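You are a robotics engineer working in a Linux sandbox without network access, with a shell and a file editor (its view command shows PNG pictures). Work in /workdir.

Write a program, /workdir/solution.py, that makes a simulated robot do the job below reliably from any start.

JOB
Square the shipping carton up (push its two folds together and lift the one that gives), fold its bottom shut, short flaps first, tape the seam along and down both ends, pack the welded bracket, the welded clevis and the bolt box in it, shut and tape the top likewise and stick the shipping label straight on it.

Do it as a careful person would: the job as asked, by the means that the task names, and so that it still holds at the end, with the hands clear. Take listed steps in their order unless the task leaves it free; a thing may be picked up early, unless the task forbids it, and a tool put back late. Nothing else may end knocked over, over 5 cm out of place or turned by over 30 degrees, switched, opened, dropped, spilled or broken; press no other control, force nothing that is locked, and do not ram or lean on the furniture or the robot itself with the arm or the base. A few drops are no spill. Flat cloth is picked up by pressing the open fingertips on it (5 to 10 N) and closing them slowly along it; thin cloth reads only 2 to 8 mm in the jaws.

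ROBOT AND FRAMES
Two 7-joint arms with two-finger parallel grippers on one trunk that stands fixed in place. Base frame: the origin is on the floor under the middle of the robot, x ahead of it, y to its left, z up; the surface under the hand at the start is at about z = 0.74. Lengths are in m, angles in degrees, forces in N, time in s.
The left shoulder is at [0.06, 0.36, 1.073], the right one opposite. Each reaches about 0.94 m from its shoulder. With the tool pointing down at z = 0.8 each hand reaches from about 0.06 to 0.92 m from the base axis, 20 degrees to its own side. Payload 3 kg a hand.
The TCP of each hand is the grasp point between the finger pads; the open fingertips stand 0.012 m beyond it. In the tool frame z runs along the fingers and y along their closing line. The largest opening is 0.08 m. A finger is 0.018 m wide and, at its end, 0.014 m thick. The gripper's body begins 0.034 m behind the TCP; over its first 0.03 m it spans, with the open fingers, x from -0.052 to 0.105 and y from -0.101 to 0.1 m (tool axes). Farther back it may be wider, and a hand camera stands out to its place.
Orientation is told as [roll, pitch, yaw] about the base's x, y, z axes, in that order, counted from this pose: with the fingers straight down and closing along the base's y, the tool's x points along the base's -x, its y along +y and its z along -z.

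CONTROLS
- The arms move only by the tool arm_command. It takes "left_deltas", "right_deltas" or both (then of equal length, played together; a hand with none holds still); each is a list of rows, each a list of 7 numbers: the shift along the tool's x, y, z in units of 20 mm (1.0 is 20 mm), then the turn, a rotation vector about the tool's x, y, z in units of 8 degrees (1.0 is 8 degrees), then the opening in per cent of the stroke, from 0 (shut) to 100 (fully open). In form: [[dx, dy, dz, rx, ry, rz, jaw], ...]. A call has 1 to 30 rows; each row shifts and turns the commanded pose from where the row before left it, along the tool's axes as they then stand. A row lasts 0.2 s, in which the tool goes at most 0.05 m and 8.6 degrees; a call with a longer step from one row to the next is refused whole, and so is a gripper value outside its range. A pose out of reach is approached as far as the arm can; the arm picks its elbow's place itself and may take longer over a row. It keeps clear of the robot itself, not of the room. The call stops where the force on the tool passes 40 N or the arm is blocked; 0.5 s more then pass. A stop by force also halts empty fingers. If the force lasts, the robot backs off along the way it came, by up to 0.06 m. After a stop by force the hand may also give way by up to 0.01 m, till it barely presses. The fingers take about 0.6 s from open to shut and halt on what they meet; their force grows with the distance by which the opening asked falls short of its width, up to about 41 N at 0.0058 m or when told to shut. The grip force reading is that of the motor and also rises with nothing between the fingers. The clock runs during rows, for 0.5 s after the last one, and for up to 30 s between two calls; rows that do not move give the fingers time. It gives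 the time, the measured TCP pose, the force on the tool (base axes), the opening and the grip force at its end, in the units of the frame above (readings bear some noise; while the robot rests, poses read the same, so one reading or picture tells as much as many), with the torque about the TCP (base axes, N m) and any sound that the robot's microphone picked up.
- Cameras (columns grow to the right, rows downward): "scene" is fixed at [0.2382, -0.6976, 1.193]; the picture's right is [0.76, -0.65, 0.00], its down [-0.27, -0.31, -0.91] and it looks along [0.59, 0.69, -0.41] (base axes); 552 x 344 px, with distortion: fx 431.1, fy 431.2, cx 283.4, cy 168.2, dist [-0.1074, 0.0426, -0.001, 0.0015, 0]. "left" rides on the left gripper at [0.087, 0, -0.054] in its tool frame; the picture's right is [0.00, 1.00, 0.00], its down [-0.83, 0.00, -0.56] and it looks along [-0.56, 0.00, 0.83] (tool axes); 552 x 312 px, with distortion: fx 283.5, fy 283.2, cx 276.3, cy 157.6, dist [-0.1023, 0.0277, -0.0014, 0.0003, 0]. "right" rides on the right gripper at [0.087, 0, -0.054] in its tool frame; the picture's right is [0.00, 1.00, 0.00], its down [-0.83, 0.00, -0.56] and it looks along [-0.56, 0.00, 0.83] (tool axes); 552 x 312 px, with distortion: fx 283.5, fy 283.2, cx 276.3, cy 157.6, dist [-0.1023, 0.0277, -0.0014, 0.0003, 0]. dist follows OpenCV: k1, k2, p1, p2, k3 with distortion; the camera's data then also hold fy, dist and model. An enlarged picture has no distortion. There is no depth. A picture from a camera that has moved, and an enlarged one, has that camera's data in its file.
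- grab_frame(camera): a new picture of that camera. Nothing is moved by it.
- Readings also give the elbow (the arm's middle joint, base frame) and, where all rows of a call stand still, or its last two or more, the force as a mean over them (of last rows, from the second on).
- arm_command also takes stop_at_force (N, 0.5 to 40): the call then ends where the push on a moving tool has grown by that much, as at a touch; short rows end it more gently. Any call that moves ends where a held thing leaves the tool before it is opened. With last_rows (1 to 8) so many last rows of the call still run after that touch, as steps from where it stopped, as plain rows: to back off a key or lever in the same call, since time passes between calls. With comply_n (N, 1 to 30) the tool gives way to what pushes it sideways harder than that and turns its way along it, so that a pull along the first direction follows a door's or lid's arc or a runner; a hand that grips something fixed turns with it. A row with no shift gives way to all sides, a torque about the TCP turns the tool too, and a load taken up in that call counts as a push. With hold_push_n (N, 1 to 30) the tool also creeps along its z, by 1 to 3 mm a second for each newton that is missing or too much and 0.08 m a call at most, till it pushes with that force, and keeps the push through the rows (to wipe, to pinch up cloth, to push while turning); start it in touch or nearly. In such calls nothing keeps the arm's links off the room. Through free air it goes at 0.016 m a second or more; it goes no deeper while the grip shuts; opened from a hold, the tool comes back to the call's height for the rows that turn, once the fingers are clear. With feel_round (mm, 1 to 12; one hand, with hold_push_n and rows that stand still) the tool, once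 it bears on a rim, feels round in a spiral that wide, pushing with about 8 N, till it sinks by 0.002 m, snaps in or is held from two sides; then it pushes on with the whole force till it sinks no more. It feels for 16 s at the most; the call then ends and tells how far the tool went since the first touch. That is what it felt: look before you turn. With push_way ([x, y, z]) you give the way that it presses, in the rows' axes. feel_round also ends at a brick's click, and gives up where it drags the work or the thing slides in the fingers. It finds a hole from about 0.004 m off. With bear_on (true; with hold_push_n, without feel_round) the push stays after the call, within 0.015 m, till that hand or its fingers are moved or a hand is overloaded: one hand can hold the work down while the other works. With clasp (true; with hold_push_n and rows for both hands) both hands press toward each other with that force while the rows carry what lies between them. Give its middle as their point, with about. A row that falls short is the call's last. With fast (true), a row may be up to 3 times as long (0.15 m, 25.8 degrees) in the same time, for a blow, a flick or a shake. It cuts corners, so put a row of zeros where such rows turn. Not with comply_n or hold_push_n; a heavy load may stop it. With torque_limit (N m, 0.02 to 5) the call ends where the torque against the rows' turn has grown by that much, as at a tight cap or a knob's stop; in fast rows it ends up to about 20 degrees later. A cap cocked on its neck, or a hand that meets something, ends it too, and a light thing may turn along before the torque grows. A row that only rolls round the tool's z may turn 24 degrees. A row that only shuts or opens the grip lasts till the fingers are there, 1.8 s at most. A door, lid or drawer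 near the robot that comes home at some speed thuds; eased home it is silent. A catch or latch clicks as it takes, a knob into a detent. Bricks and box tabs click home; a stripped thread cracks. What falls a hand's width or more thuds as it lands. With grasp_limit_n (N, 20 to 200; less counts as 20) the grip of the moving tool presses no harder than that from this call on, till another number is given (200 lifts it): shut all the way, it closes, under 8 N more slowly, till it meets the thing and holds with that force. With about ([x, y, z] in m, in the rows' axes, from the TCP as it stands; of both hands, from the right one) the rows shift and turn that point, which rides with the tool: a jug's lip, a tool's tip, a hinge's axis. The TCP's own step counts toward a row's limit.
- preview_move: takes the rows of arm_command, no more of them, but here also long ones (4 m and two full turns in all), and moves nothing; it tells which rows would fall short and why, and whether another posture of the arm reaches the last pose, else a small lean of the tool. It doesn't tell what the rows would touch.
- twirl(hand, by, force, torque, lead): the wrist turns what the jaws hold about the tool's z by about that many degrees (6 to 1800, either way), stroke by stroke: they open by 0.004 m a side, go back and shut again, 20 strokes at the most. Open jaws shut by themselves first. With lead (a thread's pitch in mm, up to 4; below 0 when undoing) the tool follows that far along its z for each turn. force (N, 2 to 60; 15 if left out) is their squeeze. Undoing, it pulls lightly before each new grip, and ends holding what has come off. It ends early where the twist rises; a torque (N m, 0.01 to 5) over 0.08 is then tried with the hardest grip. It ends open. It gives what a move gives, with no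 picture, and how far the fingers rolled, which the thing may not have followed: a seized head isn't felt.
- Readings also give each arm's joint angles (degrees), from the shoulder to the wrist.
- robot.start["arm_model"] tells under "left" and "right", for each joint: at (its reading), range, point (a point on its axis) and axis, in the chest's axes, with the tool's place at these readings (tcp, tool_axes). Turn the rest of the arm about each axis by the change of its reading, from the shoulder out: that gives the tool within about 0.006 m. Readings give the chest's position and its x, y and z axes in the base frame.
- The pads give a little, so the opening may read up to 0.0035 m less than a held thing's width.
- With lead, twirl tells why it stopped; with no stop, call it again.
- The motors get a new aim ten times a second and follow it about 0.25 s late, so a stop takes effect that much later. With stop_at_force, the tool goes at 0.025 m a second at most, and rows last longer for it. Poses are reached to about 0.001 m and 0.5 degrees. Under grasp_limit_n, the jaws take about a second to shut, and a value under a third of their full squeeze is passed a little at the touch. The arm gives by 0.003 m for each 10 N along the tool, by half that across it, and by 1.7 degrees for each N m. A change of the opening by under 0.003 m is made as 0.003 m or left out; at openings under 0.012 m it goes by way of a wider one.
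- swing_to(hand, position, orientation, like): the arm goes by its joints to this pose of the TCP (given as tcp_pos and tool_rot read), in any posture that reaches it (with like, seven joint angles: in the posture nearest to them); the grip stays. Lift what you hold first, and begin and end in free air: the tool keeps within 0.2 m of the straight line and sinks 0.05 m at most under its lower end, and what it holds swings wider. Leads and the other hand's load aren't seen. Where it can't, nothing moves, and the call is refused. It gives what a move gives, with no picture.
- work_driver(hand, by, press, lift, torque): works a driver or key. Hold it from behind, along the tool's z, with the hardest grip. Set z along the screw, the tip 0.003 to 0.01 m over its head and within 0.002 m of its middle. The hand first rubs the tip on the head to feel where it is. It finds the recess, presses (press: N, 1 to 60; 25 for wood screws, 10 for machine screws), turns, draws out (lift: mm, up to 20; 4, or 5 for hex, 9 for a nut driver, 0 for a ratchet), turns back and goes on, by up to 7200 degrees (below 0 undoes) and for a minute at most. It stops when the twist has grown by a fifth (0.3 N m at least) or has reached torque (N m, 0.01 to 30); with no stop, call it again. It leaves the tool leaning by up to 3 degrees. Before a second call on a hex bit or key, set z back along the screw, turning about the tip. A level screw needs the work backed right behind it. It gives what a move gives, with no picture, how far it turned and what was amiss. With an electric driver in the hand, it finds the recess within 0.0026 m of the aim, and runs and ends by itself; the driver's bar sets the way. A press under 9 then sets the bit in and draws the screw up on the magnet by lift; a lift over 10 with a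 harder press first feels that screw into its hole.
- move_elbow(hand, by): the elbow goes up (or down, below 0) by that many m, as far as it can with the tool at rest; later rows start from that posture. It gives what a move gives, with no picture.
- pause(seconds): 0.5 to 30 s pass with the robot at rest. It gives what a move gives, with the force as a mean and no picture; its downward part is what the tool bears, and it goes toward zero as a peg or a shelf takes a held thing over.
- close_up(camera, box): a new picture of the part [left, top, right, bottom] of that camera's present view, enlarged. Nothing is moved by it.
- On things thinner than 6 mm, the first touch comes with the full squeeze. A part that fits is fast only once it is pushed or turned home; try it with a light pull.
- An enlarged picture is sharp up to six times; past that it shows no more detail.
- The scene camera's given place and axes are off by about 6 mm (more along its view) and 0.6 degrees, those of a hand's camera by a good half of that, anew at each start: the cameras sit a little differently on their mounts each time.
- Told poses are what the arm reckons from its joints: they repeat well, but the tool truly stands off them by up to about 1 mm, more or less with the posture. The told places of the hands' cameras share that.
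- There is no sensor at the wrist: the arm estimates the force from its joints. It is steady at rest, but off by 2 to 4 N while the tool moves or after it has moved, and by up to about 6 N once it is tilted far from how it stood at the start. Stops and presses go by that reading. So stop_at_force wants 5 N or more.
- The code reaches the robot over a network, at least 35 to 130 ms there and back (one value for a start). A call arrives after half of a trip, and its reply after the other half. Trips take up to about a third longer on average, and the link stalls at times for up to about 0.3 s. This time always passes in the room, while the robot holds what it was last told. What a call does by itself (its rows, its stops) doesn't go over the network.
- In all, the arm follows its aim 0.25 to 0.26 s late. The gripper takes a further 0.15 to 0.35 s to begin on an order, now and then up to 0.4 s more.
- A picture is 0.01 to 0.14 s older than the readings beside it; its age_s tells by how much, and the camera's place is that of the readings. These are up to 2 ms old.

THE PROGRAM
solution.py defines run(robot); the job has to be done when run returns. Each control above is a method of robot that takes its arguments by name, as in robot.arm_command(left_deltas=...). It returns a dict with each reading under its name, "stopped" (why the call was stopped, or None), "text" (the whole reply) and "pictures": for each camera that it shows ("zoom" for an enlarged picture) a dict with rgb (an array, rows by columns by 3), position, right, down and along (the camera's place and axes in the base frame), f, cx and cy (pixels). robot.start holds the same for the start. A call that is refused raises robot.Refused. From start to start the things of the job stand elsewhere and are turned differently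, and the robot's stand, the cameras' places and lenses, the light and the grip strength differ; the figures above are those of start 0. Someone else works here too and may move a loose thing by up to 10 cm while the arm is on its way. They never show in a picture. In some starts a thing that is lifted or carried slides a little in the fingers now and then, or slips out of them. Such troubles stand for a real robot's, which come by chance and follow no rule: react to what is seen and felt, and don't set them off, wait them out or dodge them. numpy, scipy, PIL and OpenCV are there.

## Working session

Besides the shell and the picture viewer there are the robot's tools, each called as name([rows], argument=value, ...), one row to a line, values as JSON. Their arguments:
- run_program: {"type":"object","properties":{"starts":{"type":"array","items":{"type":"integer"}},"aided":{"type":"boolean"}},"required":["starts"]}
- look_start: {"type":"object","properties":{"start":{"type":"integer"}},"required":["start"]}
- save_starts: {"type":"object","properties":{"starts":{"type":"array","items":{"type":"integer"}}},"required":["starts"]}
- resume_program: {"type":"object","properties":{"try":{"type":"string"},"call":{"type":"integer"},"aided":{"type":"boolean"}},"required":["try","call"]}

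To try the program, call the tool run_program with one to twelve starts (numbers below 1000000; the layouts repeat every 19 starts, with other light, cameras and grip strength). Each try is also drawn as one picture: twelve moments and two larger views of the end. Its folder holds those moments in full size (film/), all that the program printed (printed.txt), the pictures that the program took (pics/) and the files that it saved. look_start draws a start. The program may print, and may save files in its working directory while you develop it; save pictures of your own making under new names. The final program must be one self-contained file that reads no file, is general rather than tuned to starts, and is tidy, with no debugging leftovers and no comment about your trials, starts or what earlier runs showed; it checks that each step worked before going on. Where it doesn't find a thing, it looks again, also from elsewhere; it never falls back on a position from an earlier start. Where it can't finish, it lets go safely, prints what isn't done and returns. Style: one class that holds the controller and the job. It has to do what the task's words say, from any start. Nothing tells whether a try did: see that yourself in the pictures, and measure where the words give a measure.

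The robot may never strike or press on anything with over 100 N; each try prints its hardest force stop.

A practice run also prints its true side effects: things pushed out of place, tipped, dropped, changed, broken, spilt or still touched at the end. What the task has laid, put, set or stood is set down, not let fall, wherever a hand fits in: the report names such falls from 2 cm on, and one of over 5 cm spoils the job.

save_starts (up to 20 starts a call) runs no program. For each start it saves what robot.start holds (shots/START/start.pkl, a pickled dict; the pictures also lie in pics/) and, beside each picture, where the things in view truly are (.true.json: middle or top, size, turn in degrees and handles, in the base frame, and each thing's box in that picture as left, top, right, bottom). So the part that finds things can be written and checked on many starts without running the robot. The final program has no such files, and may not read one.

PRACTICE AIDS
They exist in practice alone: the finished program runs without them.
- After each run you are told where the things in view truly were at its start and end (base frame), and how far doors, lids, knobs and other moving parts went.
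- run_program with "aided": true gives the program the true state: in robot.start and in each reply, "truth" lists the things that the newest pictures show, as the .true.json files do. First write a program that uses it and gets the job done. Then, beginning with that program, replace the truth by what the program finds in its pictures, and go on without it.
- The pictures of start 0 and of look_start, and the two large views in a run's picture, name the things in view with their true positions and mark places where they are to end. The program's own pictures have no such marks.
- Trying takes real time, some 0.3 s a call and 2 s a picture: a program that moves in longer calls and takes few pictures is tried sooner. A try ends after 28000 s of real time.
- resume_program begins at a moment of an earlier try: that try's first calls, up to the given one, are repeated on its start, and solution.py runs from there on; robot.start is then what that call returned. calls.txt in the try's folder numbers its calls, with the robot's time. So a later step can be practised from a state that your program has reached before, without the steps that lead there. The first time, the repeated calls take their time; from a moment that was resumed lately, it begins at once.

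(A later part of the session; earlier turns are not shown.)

```bash
cd /workdir; grep -h 'DRAG\|!!\|Error' runs/120_*/log.txt | head -40; ls runs | tail -8; cat dev/build.sh; wc -l src/*
```

```text
#11 23 draw L 712,128,790 F0,2,-0 w0.0g30 q12,47,9,91,-10,42,-15 !! stopped in row 2 (left hand): the force on the tool changed by as much as was asked; the commanded pose now lies on the row's line, as far along as the tool got
  DRAG bracket lean 0 az rel 60 asked [-0.014  0.058] got [-0.012  0.057  0.   ] turn 0.0 tilt 0
#21 42 draw L 707,285,794 F2,3,2 w0.0g31 q41,47,-39,112,-69,3,119 !! stopped in row 2 (left hand): the force on the tool changed by as much as was asked; the commanded pose now lies on the row's line, as far along as the tool got
  DRAG clevis lean 40 az rel -180 asked [-0.054 -0.025] got [-0.055 -0.028  0.   ] turn 0.0 tilt 0
#33 69 draw L 586,108,786 F-0,2,1 w0.0g31 q-2,50,34,94,-30,72,-169 !! stopped in row 2 (left hand): the force on the tool changed by as much as was asked; the commanded pose now lies on the row's line, as far along as the tool got
  DRAG bolt box lean 25 az rel -180 asked [ 0.058 -0.014] got [ 0.057 -0.013  0.   ] turn -1.0 tilt 0
#43 94 draw L 700,185,790 F-2,1,-0 w0.0g30 q-8,47,26,98,-29,42,-128 !! stopped in row 2 (left hand): the force on the tool changed by as much as was asked; the commanded pose now lies on the row's line, as far along as the tool got
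  DRAG bracket lean 0 az rel -60 asked [0.047 0.037] got [0.048 0.034 0.   ] turn 0.0 tilt 0
#53 116 draw L 651,258,794 F1,3,3 w0.0g30 q60,49,-52,123,-59,-4,119 !! stopped in row 2 (left hand): the force on the tool changed by as much as was asked; the commanded pose now lies on the row's line, as far along as the tool got
  DRAG clevis lean 40 az rel -180 asked [-0.06   0.004] got [-0.058  0.004  0.   ] turn 2.0 tilt 0
#64 142 draw L 644,95,787 F-2,2,2 w0.0g31 q11,44,11,124,-6,-26,-11 !! stopped in row 2 (left hand): the force on the tool changed by as much as was asked; the commanded pose now lies on the row's line, as far along as the tool got
  DRAG bolt box lean 40 az rel 0 asked [-0.036  0.048] got [-0.037  0.046  0.   ] turn 1.0 tilt 0
#11 26 draw L 672,55,790 F-1,-0,0 w0.0g17 q8,48,21,93,-23,43,-82 !! stopped in row 2 (left hand): the force on the tool changed by as much as was asked; the commanded pose now lies on the row's line, as far along as the tool got
  DRAG bracket lean 0 az rel -90 asked [0.011 0.059] got [0.01  0.056 0.   ] turn 0.0 tilt 0
#21 47 draw L 578,121,794 F-1,1,-2 w0.0g16 q-3,37,20,116,42,44,-133 !! stopped in row 2 (left hand): the force on the tool changed by as much as was asked; the commanded pose now lies on the row's line, as far along as the tool got
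  DRAG clevis lean 40 az rel 0 asked [0.006 0.06 ] got [0.007 0.058 0.   ] turn 0.0 tilt 0
#30 68 draw L 810,176,787 F-2,1,1 w0.0g16 q-22,66,40,89,-12,9,-50 !! stopped in row 2 (left hand): the force on the tool changed by as much as was asked; the commanded pose now lies on the row's line, as far along as the tool got
  DRAG bolt box lean 40 az rel 90 asked [-0.051  0.032] got [-0.049  0.032  0.   ] turn 0.0 tilt 0
#40 87 draw L 683,112,793 F0,0,0 w0.0g16 q-34,66,54,104,-17,29,-80 !! stopped in row 2 (left hand): the force on the tool changed by as much as was asked; the commanded pose now lies on the row's line, as far along as the tool got
  DRAG bracket lean 40 az rel -60 asked [0.036 0.048] got [0.035 0.046 0.   ] turn 0.0 tilt 0
#51 111 draw L 584,179,792 F-0,-2,0 w9.0 q-27,40,43,122,-48,36,-150 !! stopped in row 2 (left hand): the force on the tool passed its limit at 40 N (the readings are from after the stop); the commanded pose is now the measured one
  DRAG clevis lean 0 az rel -90 asked [0.06  0.002] got [0.059 0.002 0.   ] turn 0.0 tilt 0
#61 133 draw L 762,205,787 F-0,1,-2 w0.0 q-28,63,44,89,-23,36,-66 !! stopped in row 2 (left hand): the force on the tool changed by as much as was asked; the commanded pose now lies on the row's line, as far along as the tool got
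  DRAG bolt box lean 25 az rel 60 asked [0.026 0.054] got [0.026 0.051 0.   ] turn 0.0 tilt 0
#11 23 draw L 689,-113,793 F-1,1,3 w0.0g21 q56,59,-24,84,-35,11,78 !! stopped in row 2 (left hand): the force on the tool changed by as much as was asked; the commanded pose now lies on the row's line, as far along as the tool got
  DRAG bracket lean 40 az rel -180 asked [-0.048  0.036] got [-0.045  0.032  0.   ] turn 2.0 tilt 0
#21 40 draw L 783,84,791 F0,0,3 w0.0g20 q28,64,-12,60,13,57,44 !! stopped in row 2 (left hand): the force on the tool changed by as much as was asked; the commanded pose now lies on the row's line, as far along as the tool got
  DRAG clevis lean 0 az rel 60 asked [-0.059 -0.008] got [-0.057 -0.007  0.   ] turn 0.0 tilt 0
#31 57 draw L 724,-14,787 F1,1,1 w0.0g20 q46,55,-18,88,-4,19,44 !! stopped in row 2 (left hand): the force on the tool changed by as much as was asked; the commanded pose now lies on the row's line, as far along as the tool got
  DRAG bolt box lean 25 az rel 60 asked [-0.052  0.03 ] got [-0.05   0.031  0.   ] turn 0.0 tilt 0
#41 75 draw L 644,-80,793 F1,-1,3 w0.0g20 q71,57,-38,101,-16,2,70 !! stopped in row 2 (left hand): the force on the tool changed by as much as was asked; the commanded pose now lies on the row's line, as far along as the tool got
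  DRAG bracket lean 40 az rel 0 asked [-0.052 -0.029] got [-0.045 -0.024  0.   ] turn 1.0 tilt 0
#50 93 draw L 728,77,794 F-0,1,3 w0.0g21 q32,48,-7,99,36,10,-38 !! stopped in row 2 (left hand): the force on the tool changed by as much as was asked; the commanded pose now lies on the row's line, as far along as the tool got
  DRAG clevis lean 25 az rel 0 asked [-0.051  0.032] got [-0.051  0.029  0.   ] turn 0.0 tilt 0
#60 110 draw L 672,17,787 F1,1,4 w0.0g20 q63,54,-34,97,7,28,70 !! stopped in row 2 (left hand): the force on the tool changed by as much as was asked; the commanded pose now lies on the row's line, as far along as the tool got
  DRAG bolt box lean 25 az rel 90 asked [-0.051 -0.032] got [-0.05  -0.031  0.   ] turn 0.0 tilt 0
#20 35 draw L 687,-109,793 F1,0,2 w0.0g17 q11,62,31,89,2,2,-46 !! stopped in row 2 (left hand): the force on the tool changed by as much as was asked; the commanded pose now lies on the row's line, as far along as the tool got
  DRAG bracket lean 40 az rel -60 asked [-0.036  0.048] got [-0.036  0.046  0.   ] turn 0.0 tilt 0
#30 54 draw L 779,83,791 F1,-1,-1 w0.0g17 q38,57,-18,83,-44,26,97 !! stopped in row 2 (left hand): the force on the tool changed by as much as was asked; the commanded pose now lies on the row's line, as far along as the tool got
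  DRAG clevis lean 40 az rel 60 asked [-0.058 -0.015] got [-0.054 -0.015  0.   ] turn -6.0 tilt 0
119_start432
119_start434
119_start435
119_start437
120_start0
120_start10
120_start100
120_start5
#!/bin/bash
# build.sh [final] ; dev builds read the experiment (def exp) from dev/exp.py
cd /workdir; cat src/[a-z]_*.py > solution.py
[ "$1" = final ] || cat dev/hook.py dev/exp.py >> solution.py
python3 -m py_compile solution.py
  202 src/a_geometry.py
  201 src/b_motion.py
  247 src/c_vision.py
  108 src/d_find.py
  169 src/e_parts.py
  697 src/f_job.py
 1624 total
```

```bash
cd /workdir; diff -r /tmp/src_118 src
```

```text
diff -r /tmp/src_118/a_geometry.py src/a_geometry.py
7c7
< from itertools import takewhile
---
> from itertools import product, takewhile
diff -r /tmp/src_118/e_parts.py src/e_parts.py
105a106,142
>     def draw(self, side, name, poses, jaw):
>         """Presses the fingertips on a thing's top at the first pose and draws it along the others."""
>         self.rest(OTHER[side])
>         self.jaw[side] = jaw
>         self.travel({side: raised(poses[0], 0.07)}, 0.98)
>         self.go(side, raised(poses[0], -0.012), stop_at_force=6)
>         top = self.aim[side][0][2] - poses[0][0][2]
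>         top -= self.press(side, self.aim[side], 9)
>         self.go(side, *[raised(pose, top) for pose in poses], step=0.012)
>         self.shift(side, UP * 0.06)
>         self.places[name] = self.places[name] + (poses[-1][0] - poses[0][0]) * [1, 1, 0]
> 
>     def way_out(self, name):
>         """The hand and the poses that draw a hemmed-in part past all things to where it can be gripped."""
>         def space(shift):
>             return self.clearance(np.vstack(placed(SHAPES[name], place + shift)), name)
> 
>         def open_way(shift):
>             x, y, _ = place + shift
>             return (self.front_edge + 0.045 < x < 0.88 and y < self.left_edge - 0.04
>                     and min(space(shift * share) for share in (0.25, 0.5, 0.75, 1)) > min(0.004, space(0) - 0.001))
> 
>         place = self.places[name]
>         top = np.array([*place[:2], TABLE + 0.036])
>         stances = [(side, touch(hand(self.heading + azimuth, lean), top, UP))
>                    for lean, side, azimuth in product((0, 25, 40), SIGN, range(0, 360, 15))]
>         stances = [(side, pose) for side, pose in stances if self.room(side, pose, name) > 0.004]
>         shifts = [way(azimuth) * length for length in (0.05, 0.1) for azimuth in range(0, 360, 30)]
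>         for shift in sorted(filter(open_way, shifts), key=space, reverse=True):
>             for side, pose in stances:
>                 poses = [shifted(pose, shift * share) for share in (0, 0.5, 1)]
>                 if all(self.room(side, each, name) > 0.004 for each in poses):
>                     if any(self.best_grasp(each, name, place + shift, False) for each in SIGN):
>                         return side, poses
>                     break
>         raise RuntimeError(f"no hand can move the {name}")
> 
107c144
<         """Moves a part to a free spot left of least_y."""
---
>         """Moves a part to a free spot left of least_y; where no hand has room for that, draws it into the open."""
120c157,158
<         raise RuntimeError(f"no hand can move the {name}")
---
>         side, poses = self.way_out(name)
>         self.draw(side, name, poses, 0)
diff -r /tmp/src_118/f_job.py src/f_job.py
192c192
<         self.repeat(self.crease_both_shorts, lambda: self.find_standing((58, 0), (0, 0))[::2].min() > 40)
---
>         self.repeat(self.crease_both_shorts, lambda: self.find_standing((58, 0), (0, 0))[::2].min() > 25)
231c231
<         self.repeat(self.crease_each_short, lambda: self.find_standing((60, -75), (0, -75))[::2].min() > 40)
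---
>         self.repeat(self.crease_each_short, lambda: self.find_standing((60, -75), (0, -75))[::2].min() > 25)
284,291c284
<         self.jaw["right"] = jaw
<         self.travel({"right": raised(poses[0], 0.07)}, 0.97)
<         self.go("right", raised(poses[0], -0.012), stop_at_force=6)
<         top = self.aim["right"][0][2] - poses[0][0][2]
<         top -= self.press("right", self.aim["right"], 9)
<         self.go("right", *[raised(pose, top) for pose in poses], step=0.012)
<         self.shift("right", UP * 0.06)
<         self.places["gun"] = self.places["gun"] + (poses[-1][0] - poses[0][0]) * [1, 1, 0]
---
>         self.draw("right", "gun", poses, jaw)
```

```bash
cd /workdir; grep -n -B8 -A8 '40 N' runs/120_start10/log.txt | cut -c1-220; ls runs/120_start10 runs/120_start10/film | head -40; cat runs/120_start10/printed.txt | tail -5
```

```text
61-#46 98 look/travel L 693,159,930 F-3,-1,-1 w0.0g17 q-10,42,35,84,-19,74,28
62-#47 pic11 left
63-  >> spot bracket [  0.7165   0.1565 148.1496] match 0.99 truth ([0.717, 0.156, 0.759], 148.0, 0)
64-  DRAG bracket lean 40 az rel -60 asked [0.036 0.048] got [0.035 0.046 0.   ] turn 0.0 tilt 0
65-#48 101 look/travel L 559,178,929 F-0,0,-1 w0.0g16 q-19,18,40,120,-8,59,25
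66-#49 pic12 left
67-  >> spot clevis [ 0.584   0.1787 68.7977] match 0.97 truth ([0.584, 0.178, 0.759], -111.0, 0)
68-#50 107 draw/travel L 584,179,858 F-2,-1,-0 w0.0g17 q-34,33,52,124,-40,42,-155
69:#51 111 draw L 584,179,792 F-0,-2,0 w9.0 q-27,40,43,122,-48,36,-150 !! stopped in row 2 (left hand): the force on the tool passed its limit at 40 N (the readings are from after the stop); the commanded pose is now the
70-#52 112 draw/press L 584,179,791 F-2,0,8 w0.0 q-27,41,43,122,-49,36,-150
71-#53 114 draw L 644,181,791 F-3,-1,8 w0.0 q-24,47,42,110,-47,42,-155
72-#54 115 draw L 644,181,848 F-0,0,1 w0.0 q-27,41,47,112,-42,46,-158
73-#55 121 look/travel L 620,181,1010 F-2,-0,-0 w0.0 q-13,21,33,102,-7,74,22
74-#56 122 look/travel L 620,181,929 F-0,2,1 w0.0 q-13,27,33,106,-11,65,24
75-#57 pic13 left
76-  >> spot clevis [ 0.644  0.181 68.747] match 0.97 truth ([0.643, 0.18, 0.759], -111.0, 0)
77-  DRAG clevis lean 0 az rel -90 asked [0.06  0.002] got [0.059 0.002 0.   ] turn 0.0 tilt 0
runs/120_start10:
calls.txt
film
film.png
log.txt
pics
printed.txt
shots.pkl
solution.py

runs/120_start10/film:
00_0s.png
01_13s.png
02_27s.png
03_36s.png
04_50s.png
05_64s.png
06_76s.png
07_89s.png
08_107s.png
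09_114s.png
10_129s.png
11_143s.png
```

```bash
cd /workdir; cat src/a_geometry.py src/b_motion.py
```

```text
"""Makes up a shipping carton, packs it, seals it and labels it, with two arms and their hand cameras.

A pose is (position, rotation matrix) of a TCP in the base frame; lengths are in m, angles in degrees.
Things are found by fitting the outline of a few convex solids to a colour in the pictures.
"""
from contextlib import suppress
from itertools import product, takewhile

import cv2
import numpy as np
from scipy.spatial.transform import Rotation

UP = np.array([0.0, 0.0, 1.0])
SIGN = {"left": 1, "right": -1}
OTHER = {"left": "right", "right": "left"}
SHOULDER = {side: np.array([0.06, 0.36 * sign, 1.073]) for side, sign in SIGN.items()}
TOOL_DOWN = np.diag([-1.0, 1.0, -1.0])
CAMERA_PLACE = np.array([0.087, 0.0, -0.054])
CAMERA_TILT = 34.0
TABLE = 0.74

# The carton: hinge lines, board, and the height of its middle on open flaps and on its shut bottom.
LENGTH, WIDTH, FLAP, BOARD = 0.22, 0.15, 0.075, 0.0035
SHORT_HINGE, LONG_HINGE = 0.047, 0.051
ON_FLAPS, ON_BOTTOM = TABLE + 0.126, TABLE + 0.052

# The tape gun: the middle of its roll and where it is gripped (in its own frame), the lean at which the handle's tail
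# bears on the hand, so that the head can't sag, and the roller and the blade as seen from the grip (toward the tail,
# toward the roll).
GUN_ROLL = np.array([0.0365, 0.0095, 0.029])
GUN_GRIP, GUN_LEAN, HANDLE = np.array([-0.042, -0.017, 0.029]), 19, 0.022
ROLLER, BLADE, ROLLER_RADIUS = np.array([-0.184, -0.0335]), np.array([-0.1735, -0.0085]), 0.012

# The label is three stiff panels long; the feeder's place is that of the label's middle on it.
PANEL, LABEL_HEIGHT = 0.038, 0.075

# The parts: the width that is gripped, and the TCP's height for a deep grip and for one by the very top.
PARTS = {"bracket": (0.006, 0.768, 0.783), "clevis": (0.027, 0.768, 0.784), "bolt box": (0.045, 0.762, 0.777)}

# Where the hand leaves each part in the carton (x, y, the hand's azimuth), and how far the part hangs under the TCP.
CORNERS = {"bracket": (0.046, 0.029, 180, 0.043), "clevis": (0.044, -0.033, 180, 0.044),
           "bolt box": (-0.046, 0, 0, 0.064)}

# Colours as (log red/green, log blue/green) against the table's grey.
TINTS = {"card": (0.17, -0.25), "tape": (0.45, -0.72), "gun": (0.8, 0.0),
         "bracket": (-0.42, 0.52), "clevis": (0.16, -0.95), "bolt box": (-0.42, -0.28)}


def cos(degrees):
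    return np.cos(np.radians(degrees))


def sin(degrees):
    return np.sin(np.radians(degrees))


def way(azimuth):
    return np.array([cos(azimuth), sin(azimuth), 0.0])


def bearing(vector):
    return np.degrees(np.arctan2(vector[1], vector[0]))


def wrap(angle, period=360.0):
    return (angle + period / 2) % period - period / 2


def turn(axis, degrees):
    return Rotation.from_rotvec(axis * np.radians(degrees)).as_matrix()


def axes(x, z):
    return np.column_stack([x, np.cross(z, x), z])


def hand(azimuth, lean=0.0):
    """Fingers down with the camera toward azimuth; the wrist then leans toward the camera's side."""
    return turn(way(azimuth + 90), lean) @ axes(way(azimuth), -UP)


def touch(rotation, point, normal, finger=0, half_opening=0.04):
    """The pose whose fingertips (or the one finger +1 or -1) just meet a face with this outward normal."""
    x, y, _ = np.tanh(8 * rotation.T @ normal)
    tip = [-0.009 * x, finger * (half_opening + 0.007) - abs(finger) * 0.007 * y, 0.012]
    return point - rotation @ tip, rotation


def shifted(pose, vector):
    return pose[0] + vector, pose[1]


def raised(pose, height):
    return shifted(pose, UP * height)


def clasp(centre, azimuth, gap, roll, lean):
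    """Both hands' poses with their fingertips gap to either side of centre, rolled about the line between them."""
    return [touch(turn(way(azimuth), roll) @ hand(azimuth + (0 if sign * lean > 0 else 180), lean),
                  centre + sign * gap * way(azimuth), sign * way(azimuth)) for sign in SIGN.values()]


def on_flap(hinge, outward, angle, radius, gap):
    """A point gap off the outer face of a flap that is turned inward by angle, and that face's normal."""
    normal = outward * cos(angle) + UP * sin(angle)
    return hinge + radius * (UP * cos(angle) - outward * sin(angle)) + normal * (BOARD / 2 + gap), normal


def pinch(hinge, heading, pitch, short):
    """Fingers that close in an upright plane, pitched down, with their tips short of a label's first hinge."""
    along = way(heading) * cos(pitch) - UP * sin(pitch)
    return hinge - (short + 0.012) * along, axes(way(heading + 90), along)


def viewpoint(target, azimuth, tilt, distance):
    """The pose whose camera looks at target from that side, tilted that far from straight above."""
    rotation = hand(azimuth, tilt - CAMERA_TILT)
    return target + distance * (way(azimuth) * sin(tilt) + UP * cos(tilt)) - rotation @ CAMERA_PLACE, rotation


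def block(xs, ys, zs):
    return np.array([(x, y, z) for x in xs for y in ys for z in zs], float)


def disc(x, y, radius, zs):
    return np.array([(x + radius * cos(a), y + radius * sin(a), z) for a in range(0, 360, 20) for z in zs])


def placed(solids, place, height=TABLE):
    """The solids put at place = (x, y, heading, ...)."""
    rotation = turn(UP, place[2])
    return [solid @ rotation.T + [place[0], place[1], height] for solid in solids]


def carton_shape(shear, flaps, lower):
    """Walls and flaps about the carton's middle; flaps (far, left, near, right) and lower are turned inward."""
    end, side = way(0) * LENGTH / 2, way(shear) * WIDTH / 2
    corners = [end - side, end + side, side - end, -end - side, end - side]
    solids = []
    for k, (a, b) in enumerate(zip(corners, corners[1:])):
        length, hinge = np.linalg.norm(b - a), (SHORT_HINGE, LONG_HINGE)[k % 2]
        along = (b - a) / length
        out = np.cross(along, UP)
        solids.append(a + block((0, length), (0, BOARD), (-hinge, hinge)) @ [along, out, UP])
        flap = block((0.003, length - 0.003), (-BOARD / 2, BOARD / 2), (0, FLAP))
        for up, angle in ((UP, flaps[k]), (-UP, lower)):
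            frame = [along, out * cos(angle) + up * sin(angle), up * cos(angle) - out * sin(angle)]
            solids.append(a + up * hinge + out * BOARD / 2 + flap @ frame)
    return solids


def lying_carton(place):
    """The carton on a long wall; place is (x, y, heading, shear), and a shear of 2 degrees is flat."""
    solids = [solid @ turn(way(0), 90).T for solid in carton_shape(place[3], (0, 0, 0, 0), 0)]
    return placed(solids, place, TABLE + BOARD + WIDTH / 2 * sin(place[3]))


def lug(ys):
    crown = [(0.0137 * cos(a), 0.027 + 0.0137 * sin(a)) for a in range(20, 161, 35)]
    return np.array([(x, y, z) for x, z in [(-0.022, 0.0045), (0.022, 0.0045), *crown] for y in ys])


SHAPES = {
    "bracket": [block((-0.04, 0.04), (-0.025, 0.025), (0, 0.006)), block((-0.04, 0.04), (-0.003, 0.003), (0, 0.038))],
    "clevis": [block((-0.033, 0.033), (-0.024, 0.024), (0, 0.0045)), lug((-0.0135, -0.008)), lug((0.008, 0.0135))],
    "bolt box": [block((-0.035, 0.035), (-0.0225, 0.0225), (0, 0.032))],
    "gun": [np.vstack([block((-0.1515, -0.024), (-0.0272, -0.0072), (0.015, 0.0425)),
                       block((-0.1515, -0.024), (-0.0247, -0.0097), (0.0125, 0.045))]),
            disc(0.0365, 0.0095, 0.0363, (0.053, 0.055))],
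    "feeder": [block((-0.0237, 0.084), (-0.0587, 0.0587), (0, 0.0715))],
    "label": [block((-1.5 * PANEL, 1.5 * PANEL), (-PANEL, PANEL), (0, 0.0003))],
}

# Boxes round the things, and round the carton: lying, on its flaps, and on its bottom with the long flaps spread.
BOUNDS = {**SHAPES,
          "feeder": [*SHAPES["feeder"], block((-1.5 * PANEL, 0), (-PANEL, PANEL), (0.07, LABEL_HEIGHT + 0.002))],
          "gun": [SHAPES["gun"][0], disc(0.0365, 0.0095, 0.05, (0, 0.058)),
                  block((0.08, 0.154), (-0.063, -0.01), (0, 0.058))]}
CARTON_BOUNDS = {None: [block((-0.187, 0.187), (-0.127, 0.127), (0, 0.012))],
                 ON_FLAPS: [block((-0.116, 0.116), (-0.081, 0.081), (0, 0.254))],
                 ON_BOTTOM: [block((-0.116, 0.116), (-0.081, 0.081), (0, 0.18)),
                             block((-0.11, 0.11), (-0.153, 0.153), (0, 0.125))]}


def hand_shape(opening):
    """Two fingers, body, camera, the box opposite the camera, and wrist, in the tool frame."""
    half = opening / 2
    fingers = [np.vstack([block((-0.009, 0.009), (s * half, s * (half + 0.014)), [0.012]),
                          block((-0.011, 0.011), (s * half, s * (half + 0.028)), [-0.034])]) for s in (1, -1)]
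    return fingers + [block((-0.022, 0.022), (-0.101, 0.101), (-0.105, -0.034)),
                      block((0.07, 0.105), (-0.014, 0.014), (-0.072, -0.036)),
                      block((-0.052, -0.02), (-0.022, 0.022), (-0.08, -0.042)),
                      disc(0, 0, 0.055, (-0.26, -0.105))]


def hand_points(pose, opening):
    """Points all over the hand at this pose."""
    shares = np.linspace(0, 1, 9)[:, None, None, None]
    points = [(shares * solid[:, None] + (1 - shares) * solid).reshape(-1, 3) for solid in hand_shape(opening)[:5]]
    return np.vstack(points) @ pose[1].T + pose[0]


class Packer:
    """The controller and the job."""

    def __init__(self, robot):
        self.robot = robot
        self.state = robot.start
        self.aim = {side: self.pose(side) for side in SIGN}
        self.jaw = {side: 100.0 for side in SIGN}
        self.mount = {side: np.zeros(6) for side in SIGN}
        self.grey = {}
        self.front_edge, self.left_edge, self.midway = 0.5, 0.62, 0.0
        self.places = {}
        self.level, self.flaps = None, None
        self.carried = None
        self.gun_home, self.gun_slide = None, 0.0
        self.tipped = {}

    # ------------------------------------------------------------------ moving

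    def pose(self, side):
        rotation = Rotation.from_euler("xyz", self.state[side + "_tool_rot"], degrees=True).as_matrix()
        return np.array(self.state[side + "_tcp_pos"]), rotation @ TOOL_DOWN

    def force(self, side):
        return np.array(self.state[side + "_force"])

    def heard(self, sound):
        return sound in str(self.state.get("heard"))

    def move(self, routes, step=0.045, **options):
        """Plays each hand's poses together, in rows of at most step; True if a touch that was asked for ended it."""
        rows = {side: [] for side in routes}
        for poses in zip(*routes.values()):
            legs = {}
            for side, (position, rotation) in zip(routes, poses):
                start, facing = self.aim[side]
                legs[side] = position - start, Rotation.from_matrix(facing.T @ rotation).as_rotvec(), facing
                self.aim[side] = position, rotation
            count = int(np.ceil(max(max(np.linalg.norm(shift) / step, np.linalg.norm(spin) / np.radians(8.4), 0.5)
                                    for shift, spin, _ in legs.values()) - 1e-6))
            for side, (shift, spin, facing) in legs.items():
                for i in range(count):
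                    local = (facing @ Rotation.from_rotvec(spin * i / count).as_matrix()).T @ shift
                    rows[side].append([*(local / count / 0.02).tolist(), *(np.degrees(spin) / count / 8).tolist(),
                                       float(self.jaw[side])])
        for first in range(0, max(map(len, rows.values()), default=0), 30):
            self.state = self.robot.arm_command(**{side + "_deltas": rows[side][first:first + 30] for side in rows},
                                                **options)
            if self.state["stopped"] or "out of reach" in self.state["text"]:
                short = max(np.linalg.norm(self.pose(side)[0] - self.aim[side][0]) for side in routes)
                self.aim.update({side: self.pose(side) for side in (SIGN if self.state["stopped"] else routes)})
                if self.state["stopped"] and "stop_at_force" in options:
                    return True
                if self.state["stopped"] or short > 0.01:
                    raise RuntimeError(self.state["stopped"] or "a pose is out of reach")
        return False

    def go(self, side, *poses, jaw=None, **options):
        if jaw is not None:
            self.jaw[side] = jaw
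        return self.move({side: poses}, **options)

    def go_both(self, *pairs, jaw=None, **options):
        if jaw is not None:
            self.jaw = dict.fromkeys(SIGN, jaw)
        return self.move(dict(zip(SIGN, zip(*pairs))), **options)

    def shift(self, side, vector, **options):
        return self.go(side, shifted(self.aim[side], vector), **options)

    def grip(self, side, jaw):
        self.go(side, self.aim[side], jaw=jaw)
        return self.state[side + "_width"]

    @staticmethod
    def wrist_angle(side, rotation):
        """The camera's azimuth, counted on within the range that this wrist turns through."""
        middle = 180 - 55 * SIGN[side]
        return middle + wrap(bearing(rotation[:, 0]) - middle)

    def reaches(self, side, pose, margin=0.0):
        arm = pose[0] - 0.207 * pose[1][:, 2] - SHOULDER[side]
        twist = self.wrist_angle(side, pose[1]) - bearing(arm) - (180 - 45 * SIGN[side])
        return np.linalg.norm(arm) < 0.785 - margin and abs(twist) < 145 and pose[0][1] * SIGN[side] > margin - 0.3

    def travel(self, goals, height=1.05, **options):
        """Up to a free height, across while the wrist turns the way it can, and on to each goal."""
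        routes = {}
        for side, goal in goals.items():
            start = self.aim[side]
            first, last = (raised(pose, max(0.0, height - pose[0][2])) for pose in (start, goal))
            begin, end = self.wrist_angle(side, start[1]), self.wrist_angle(side, goal[1])
            spin = Rotation.from_matrix(turn(UP, begin - end) @ goal[1] @ start[1].T).as_rotvec()
            across = [(first[0] + (last[0] - first[0]) * t,
                       turn(UP, (end - begin) * t) @ Rotation.from_rotvec(spin * t).as_matrix() @ start[1])
                      for t in (0.5, 1)]
            routes[side] = [first, *across, goal]
        self.move(routes, **options)

    def swivel(self, side):
        """How far the elbow has swung outward; far to either side, the shoulder soon runs into its ends."""
        return self.state[side + "_joint angles"][2]

    def rest(self, *sides):
        """Takes the hands out of the way and their elbows back up; a high arm with a joint at its end swings there."""
        def away(side):
            return np.linalg.norm(spots[side] - self.aim[side][0]) > 0.01

        spots = {side: np.array([0.5, 0.5 * SIGN[side], 1.07]) for side in sides}
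        try:
            self.travel({side: (spots[side], hand(180)) for side in sides if away(side)})
        except RuntimeError:
            if self.state["stopped"] or min(self.aim[side][0][2] for side in sides) < 0.99:
                raise
        for side in sides:
            if away(side) or not -26 < self.swivel(side) < 8:
                posture = [-15.0 * SIGN[side], -12.0, 0.0, 135.0, 0.0, 60.0, -15.0 * SIGN[side]]
                with suppress(self.robot.Refused):
                    self.state = self.robot.swing_to(hand=side, position=spots[side].tolist(), orientation=[0.0] * 3,
                                                     like=posture)
                self.aim[side] = self.pose(side)

    def press(self, side, pose, force):
        """Sinks from a pose that is in touch till the hand presses down with about this force; gives the depth."""
        depth = 0.0
        for _ in range(3):
            missing = force - self.force(side)[2]
            if abs(missing) < 2:
                break
            depth = np.clip(depth + missing / 2800, -0.012, 0.014)
            self.go(side, raised(pose, -depth), step=0.003)
        return depth

    def set_down(self, pose):
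        """Lowers the carried thing onto the work top and draws the hand up from it."""
        side = self.carried[0]
        self.go(side, raised(pose, 0.012), step=0.02)
        self.go(side, raised(pose, -0.001), stop_at_force=8)
        self.carried = None
        self.grip(side, min(100, (self.state[side + "_width"] + 0.026) / 0.0008))
        self.shift(side, UP * 0.1)

    def let_go(self):
        """Puts back what is still carried, opens the hands a little and draws them up from whatever they touch."""
        self.state = self.robot.pause(seconds=0.8)
        self.aim = {side: self.pose(side) for side in SIGN}
        if self.carried:
            side, name, grasp = self.carried
            if self.state[side + "_width"] > 0.002:
                with suppress(RuntimeError):
                    self.shift(side, [0, -0.15, 0.02] if name == "gun" else UP * max(0.03, 0.96 - self.aim[side][0][2]),
                               step=0.02)
                with suppress(RuntimeError):
                    if name == "gun":
                        self.go(side, self.beside_carton())
                    self.travel({side: raised(grasp, 0.05)}, 0.0 if name == "gun" else 0.96, step=0.03)
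                    self.set_down(grasp)
            if self.carried:
                self.places[name], self.carried = np.array([*self.pose(side)[0][:2], self.places[name][2]]), None
        for side in SIGN:
            with suppress(RuntimeError):
                self.grip(side, min(100, self.state[side + "_width"] / 0.0008 + 25))
        for side in SIGN:
            with suppress(RuntimeError):
                self.shift(side, -0.02 * self.aim[side][1][:, 2], step=0.01)
                self.shift(side, UP * max(0.0, 1.03 - self.aim[side][0][2]), step=0.03)
        for side in (*SIGN, *SIGN):
            with suppress(RuntimeError):
                self.rest(side)

    def repeat(self, action, done, tries=4):
        """Does the action till done() finds that it has worked."""
        reason = "it has no effect"
        for _ in range(tries):
            try:
                action()
            except (RuntimeError, self.robot.Refused) as trouble:
                reason = str(trouble)
                self.let_go()
            if done():
                return
        raise RuntimeError(reason)

    def view_pose(self, side, target, azimuth, tilt, distance):
        """A viewpoint on target; where it is too far for the arm, a more slanting one from nearer the shoulder."""
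        target = np.array([*target, TABLE][:3])
        toward = azimuth + wrap(bearing(SHOULDER[side] - target) - azimuth)
        for share in np.arange(0, 1.01, 0.05):
            pose = viewpoint(target, azimuth + (toward - azimuth) * share, tilt + 35 * share, distance + 0.15 * share)
            if self.reaches(side, pose, 0.01):
                break
        return pose

    def look(self, height=1.05, **wishes):
        """Views for each hand's (target, azimuth, tilt, distance)."""
        self.rest(*[side for side in wishes if self.swivel(side) < -45])
        self.travel({side: self.view_pose(side, *wish) for side, wish in wishes.items()}, height)
        self.aim.update({side: self.pose(side) for side in wishes
                         if np.linalg.norm(self.pose(side)[0] - self.aim[side][0]) > 0.0025})
        return [self.shoot(side) for side in wishes]
```

```bash
cd /workdir; cat src/e_parts.py src/d_find.py
```

```text
    # ------------------------------------------------------------------ handling the parts

    def clearance(self, points, *but):
        """How far the points keep from the bounding boxes of all things but the named ones."""
        gap = 1.0
        for name, place in self.places.items():
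            if name not in but:
                local = (points - [place[0], place[1], TABLE]) @ turn(UP, place[2])
                for solid in BOUNDS.get(name) or CARTON_BOUNDS[self.level]:
                    gap = min(gap, np.maximum(solid.min(axis=0) - local, local - solid.max(axis=0)).max(axis=1).min())
        return gap

    def opening(self, name):
        return 0.04 if name == "gun" else 0.08 if name in self.tipped else PARTS[name][0] + 0.026

    def room(self, side, pose, name):
        """The clearance of a hand that is opened for the named part, at that pose and on its way there."""
        if not self.reaches(side, pose, 0.004):
            return -1.0
        points = hand_points(pose, self.opening(name))
        return min(points[:, 2].min() - TABLE,
                   *(self.clearance(points + UP * height, name) for height in (0, 0.04, 0.08)))

    def grasps(self, name, place, packing):
        """Poses that hold a part across its width, the plainest first; for packing, it has to hang low from them."""
        _, deep, shallow = PARTS[name]
        if name in self.tipped:
            ways = [(0, 0.772, 0, askew, 0) for askew in (0, 15, -15, 90)]
        elif not packing:
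            slide = 0.006 if name == "clevis" else 0.02
            ways = [(lean, height, aside, askew, cant) for askew, cant in ((0, 0), (12, 0), (-12, 0), (0, 9), (0, -9))
                    for aside in (0, slide, -slide) for lean in (0, 20, -20, 35)
                    for height in (deep, shallow - (abs(lean) + abs(cant)) / 3000)]
        elif name == "bolt box":
            ways = [(30, 0.778, 0.025, 0, 0), (-30, 0.778, -0.025, 0, 0)]
        else:
            ways = [(0, shallow, 0, 0, 0)]
        return [(np.array([*place[:2], height]) + way(azimuth) * aside,
                 turn(way(azimuth), cant) @ hand(azimuth + askew, lean))
                for lean, height, aside, askew, cant in ways
                for azimuth in 180 + wrap(place[2], 180) + np.array([0, 180])]

    def best_grasp(self, side, name, place, packing):
        """The first grasp with ample room, else the one with the most; None if there is no room."""
        best, most = None, 0.0015
        for pose in self.grasps(name, place, packing):
            gap = self.room(side, pose, name)
            if gap > most:
                best, most = pose, gap
            if gap > 0.009:
                break
        return best

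    def pick(self, side, name, packing):
        """Takes a part up after a last look from close above it; gives the grasp, or None if there is none now."""
        for _ in range(5):
            pose = self.best_grasp(side, name, self.places[name], packing)
            if pose is None:
                return None
            self.jaw[side] = 100
            self.travel({side: raised(pose, 0.11)}, 0.98)
            before, tipped, place = self.places[name], name in self.tipped, self.spot([self.shoot(side)], name)
            self.places[name] = self.find(name, side) if place is None else place
            if place is None or np.hypot(*(place - before)[:2]) > 0.012 or tipped != (name in self.tipped):
                continue
            spin = turn(UP, np.clip(wrap(place[2] - before[2], 180), -15, 15))
            pose = spin @ (pose[0] - [*before[:2], 0]) + [*place[:2], 0], spin @ pose[1]
            self.go(side, raised(pose, 0.06), jaw=self.opening(name) / 0.0008)
            if not self.go(side, pose, stop_at_force=12):
                width = self.grip(side, 0)
                if width > 0.003 if tipped else abs(width - PARTS[name][0] + 0.001) < 0.004:
                    self.carried = side, name, pose
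                    self.shift(side, UP * 0.03, step=0.01)
                    return pose
            self.grip(side, self.opening(name) / 0.0008)
            self.shift(side, UP * 0.1)
        raise RuntimeError(f"the {name} can't be gripped")

    def carry_height(self, name, start, end):
        """The least height of the TCP at which the hand and the part in it pass over all things between two poses."""
        bulk = np.vstack([disc(0, 0, 0.055, [TABLE - start[0][2]]),
                          *(hand_points((0, pose[1]), 0.04)[::5] for pose in (start, end))])
        points = (np.linspace(start[0], end[0], 12)[:, None] + bulk).reshape(-1, 3)
        return start[0][2] + next((lift for lift in (0.03, 0.06, 0.1)
                                   if self.clearance(points + UP * lift, name) > 0.012), 0.19)

    def free_spot(self, side, name, grasp, least_y):
        """A roomy place left of least_y where this hand can put the part, best in reach of the right hand."""
        place, choices = self.places[name], []
        spin = turn(UP, wrap(200 - bearing(grasp[1][:, 0])))
        heading = wrap(place[2] + bearing(spin[:, 0]), 180)
        for x in np.arange(self.front_edge + 0.045, 0.86, 0.025):
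            for y in np.arange(least_y, self.left_edge - 0.04, 0.02):
                pose = spin @ (grasp[0] - [*place[:2], 0]) + [x, y, 0], spin @ grasp[1]
                if self.reaches(side, pose, 0.015):
                    space = self.clearance(np.array([[x, y, TABLE]]), name)
                    handy = any(self.reaches("right", each, 0.015) for each in self.grasps(name, (x, y, heading), True))
                    bonus = handy * (0.05 if self.level == ON_BOTTOM else 0.012)
                    choices.append((min(space, 0.075) + bonus + 0.002 * y - 0.002 * x, pose, (x, y, heading)))
        for _, pose, spot in sorted(choices, key=lambda choice: -choice[0]):
            if self.room(side, pose, name) > 0.003:
                if self.level != ON_BOTTOM or self.best_grasp("right", name, spot, True):
                    return pose, np.array(spot)
        return None

    def draw(self, side, name, poses, jaw):
        """Presses the fingertips on a thing's top at the first pose and draws it along the others."""
        self.rest(OTHER[side])
        self.jaw[side] = jaw
        self.travel({side: raised(poses[0], 0.07)}, 0.98)
        self.go(side, raised(poses[0], -0.012), stop_at_force=6)
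        top = self.aim[side][0][2] - poses[0][0][2]
        top -= self.press(side, self.aim[side], 9)
        self.go(side, *[raised(pose, top) for pose in poses], step=0.012)
        self.shift(side, UP * 0.06)
        self.places[name] = self.places[name] + (poses[-1][0] - poses[0][0]) * [1, 1, 0]

    def way_out(self, name):
        """The hand and the poses that draw a hemmed-in part past all things to where it can be gripped."""
        def space(shift):
            return self.clearance(np.vstack(placed(SHAPES[name], place + shift)), name)

        def open_way(shift):
            x, y, _ = place + shift
            return (self.front_edge + 0.045 < x < 0.88 and y < self.left_edge - 0.04
                    and min(space(shift * share) for share in (0.25, 0.5, 0.75, 1)) > min(0.004, space(0) - 0.001))

        place = self.places[name]
        top = np.array([*place[:2], TABLE + 0.036])
        stances = [(side, touch(hand(self.heading + azimuth, lean), top, UP))
                   for lean, side, azimuth in product((0, 25, 40), SIGN, range(0, 360, 15))]
        stances = [(side, pose) for side, pose in stances if self.room(side, pose, name) > 0.004]
        shifts = [way(azimuth) * length for length in (0.05, 0.1) for azimuth in range(0, 360, 30)]
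        for shift in sorted(filter(open_way, shifts), key=space, reverse=True):
            for side, pose in stances:
                poses = [shifted(pose, shift * share) for share in (0, 0.5, 1)]
                if all(self.room(side, each, name) > 0.004 for each in poses):
                    if any(self.best_grasp(each, name, place + shift, False) for each in SIGN):
                        return side, poses
                    break
        raise RuntimeError(f"no hand can move the {name}")

    def relay(self, name, least_y):
        """Moves a part to a free spot left of least_y; where no hand has room for that, draws it into the open."""
        for side in SIGN:
            grasp = self.best_grasp(side, name, self.places[name], False)
            if grasp is None or self.free_spot(side, name, grasp, least_y) is None:
                continue
            self.rest(OTHER[side])
            grasp = self.pick(side, name, False)
            if grasp is not None:
                pose, spot = self.free_spot(side, name, grasp, least_y) or (grasp, self.places[name])
                self.travel({side: raised(pose, 0.03)}, self.carry_height(name, grasp, pose), step=0.035)
                self.places[name] = spot
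                self.set_down(pose)
                return
        side, poses = self.way_out(name)
        self.draw(side, name, poses, 0)

    def clear_parts(self, least_y):
        """Moves the parts that are in the way of the work on the carton, as far as a hand gets at them."""
        def clear(place):
            return place[0] > 0.79 or place[1] > least_y - (0.06 if place[0] > self.front_edge + 0.15 else 0.01)

        for name in sorted(PARTS, key=lambda name: -self.places[name][1]):
            if not clear(self.places[name]):
                with suppress(RuntimeError):
                    self.repeat(lambda: self.relay(name, least_y), lambda: clear(self.find(name, "left")))

    # ------------------------------------------------------------------ finding

    def scan(self):
        """Views of the whole work top, a pair at a time."""
        for left, right, azimuth in ((0.12, -0.4, 180), (-0.02, -0.62, 160), (0.3, -0.15, 200), (0.12, -0.4, 130)):
            yield self.look(left=((0.72, left), azimuth, 22, 0.45), right=((0.72, right), 360 - azimuth, 22, 0.45))

    def find(self, name, side):
        """Looks for a thing where it was last seen, and then everywhere; notes its place."""
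        if name != "gun":
            self.rest(OTHER[side])
        for _ in range(3):
            if name in self.places:
                x, y, heading = self.places[name]
                wish = {"gun": ((x - 0.02, y, TABLE + 0.03), 260 + wrap(heading, 180), 20,
                                0.26 if self.gun_home is None else 0.42),
                        "feeder": ((x, y, TABLE + 0.07), 180 + heading, 35, 0.25)}.get(name, ((x, y), 180, 20, 0.28))
                place = self.spot(self.look(**{side: wish}), name)
                if place is not None:
                    self.places[name] = place
                    if np.hypot(place[0] - x, place[1] - y) < 0.03:
                        return place
                    continue
            before = self.places.get(name)
            place = self.places[name] = self.find_anywhere(name, lambda views: self.spot(views, name))
            if name in self.tipped and np.hypot(*(place - before)[:2]) < 0.03:
                return place
        raise RuntimeError(f"the {name} can't be made out")

    def find_anywhere(self, name, spot):
        for views in self.scan():
            place = spot(views)
            if place is not None:
                return place
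        raise RuntimeError(f"the {name} isn't to be seen")

    def view_lying(self):
        x, y = self.places["carton"][:2]
        return self.look(left=((x, y + 0.13), 90, 35, 0.4), right=((x, y - 0.08), 290, 30, 0.38))

    def find_lying(self):
        """Notes the place and the shear of the carton while it lies on a long wall."""
        for _ in range(2):
            views = self.view_lying()
            x, y, heading, _ = self.places["carton"]
            guesses = [(x + dx, y + dy, heading, shear) for dx in (-0.06, 0, 0.06) for dy in (-0.06, 0, 0.06)
                       for shear in (2, 25, 50, 80)]
            place, match = self.search(views, "card", lying_carton, [self.places["carton"], *guesses],
                                       (0.04, 0.04, 10, 15))
            if match > 0.6:
                self.places["carton"] = place
                return place
            self.places["carton"] = self.find_anywhere("carton", self.spot_flat)
        raise RuntimeError("the lying carton can't be made out")

    def standing_carton(self, values):
        """The upright carton; values are x, y, heading, shear and the upper flaps' angles (far, left, near, right)."""
        return placed(carton_shape(values[3], values[4:], 0 if self.level == ON_FLAPS else 90), values, self.level)

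    def view_standing(self, slant, sides):
        return self.look(**{side: (self.at(0, 0, -0.03), 190 - 90 * SIGN[side] + slant, 45, 0.4) for side in sides})

    def find_standing(self, *stands, sides=SIGN):
        """Notes the upright carton's place and gives its flaps' angles; stands are likely (short, long) angles."""
        x, y, heading = self.places["carton"][:3]
        views = []
        for slant, reach in ((0, 1), (35, 1), (-35, 3)):
            views += self.view_standing(slant, sides)
            steps = range(-reach, reach + 1)
            guesses = [(x + 0.05 * east, y + 0.05 * north, heading + 20 * turned, 90, *stand, *stand)
                       for stand in stands for east in steps for north in steps for turned in steps]
            values, match = self.search(views, "card", self.standing_carton, guesses,
                                        (0.03, 0.03, 10, 4, 15, 15, 15, 15))
            if match > 0.65 and len(views) > 1:
                self.places["carton"], self.flaps = values[:4], values[4:]
                return self.flaps
        raise RuntimeError("the upright carton can't be made out")

    def at(self, x, y, h=0.0):
        """The point x along the upright carton, y to its left and h over its long hinges."""
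        east, north, heading = self.places["carton"][:3]
        return np.array([east, north, self.level + LONG_HINGE + h]) + way(heading) * x + way(heading + 90) * y

    @property
    def heading(self):
        return self.places["carton"][2]

    def survey(self):
        """Finds the work top's edges and all things, and learns from the flat carton how the cameras sit."""
        views = next(self.scan())
        self.front_edge = self.table_edge(views, way(0), np.arange(0.44, 0.62, 0.002), np.arange(-0.5, 0.25, 0.01))
        self.left_edge = -self.table_edge(views, way(-90), np.arange(-0.58, -0.15, 0.002), np.arange(0.58, 0.86, 0.01))
        flat = self.spot_flat(views)
        self.places["carton"] = self.find_anywhere("carton", self.spot_flat) if flat is None else flat
        views += self.view_lying()
        values, match = self.fit(views, "card", lying_carton, self.places["carton"], (0.03, 0.03, 5, 0.05),
                                 calibrate=True)
        if match > 0.6:
            self.places["carton"], self.mount["left"], self.mount["right"] = values[:4], values[4:10], values[10:]
        for name in ("gun", "feeder", *PARTS):
            place = self.spot(views, name)
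            if place is None:
                self.find(name, "right" if name == "gun" else "left")
            else:
                self.places[name] = place
        gun, feeder = (np.vstack(placed(BOUNDS[name], self.places[name]))[:, 1] for name in ("gun", "feeder"))
        self.midway = (gun.max() + feeder.min()) / 2
```

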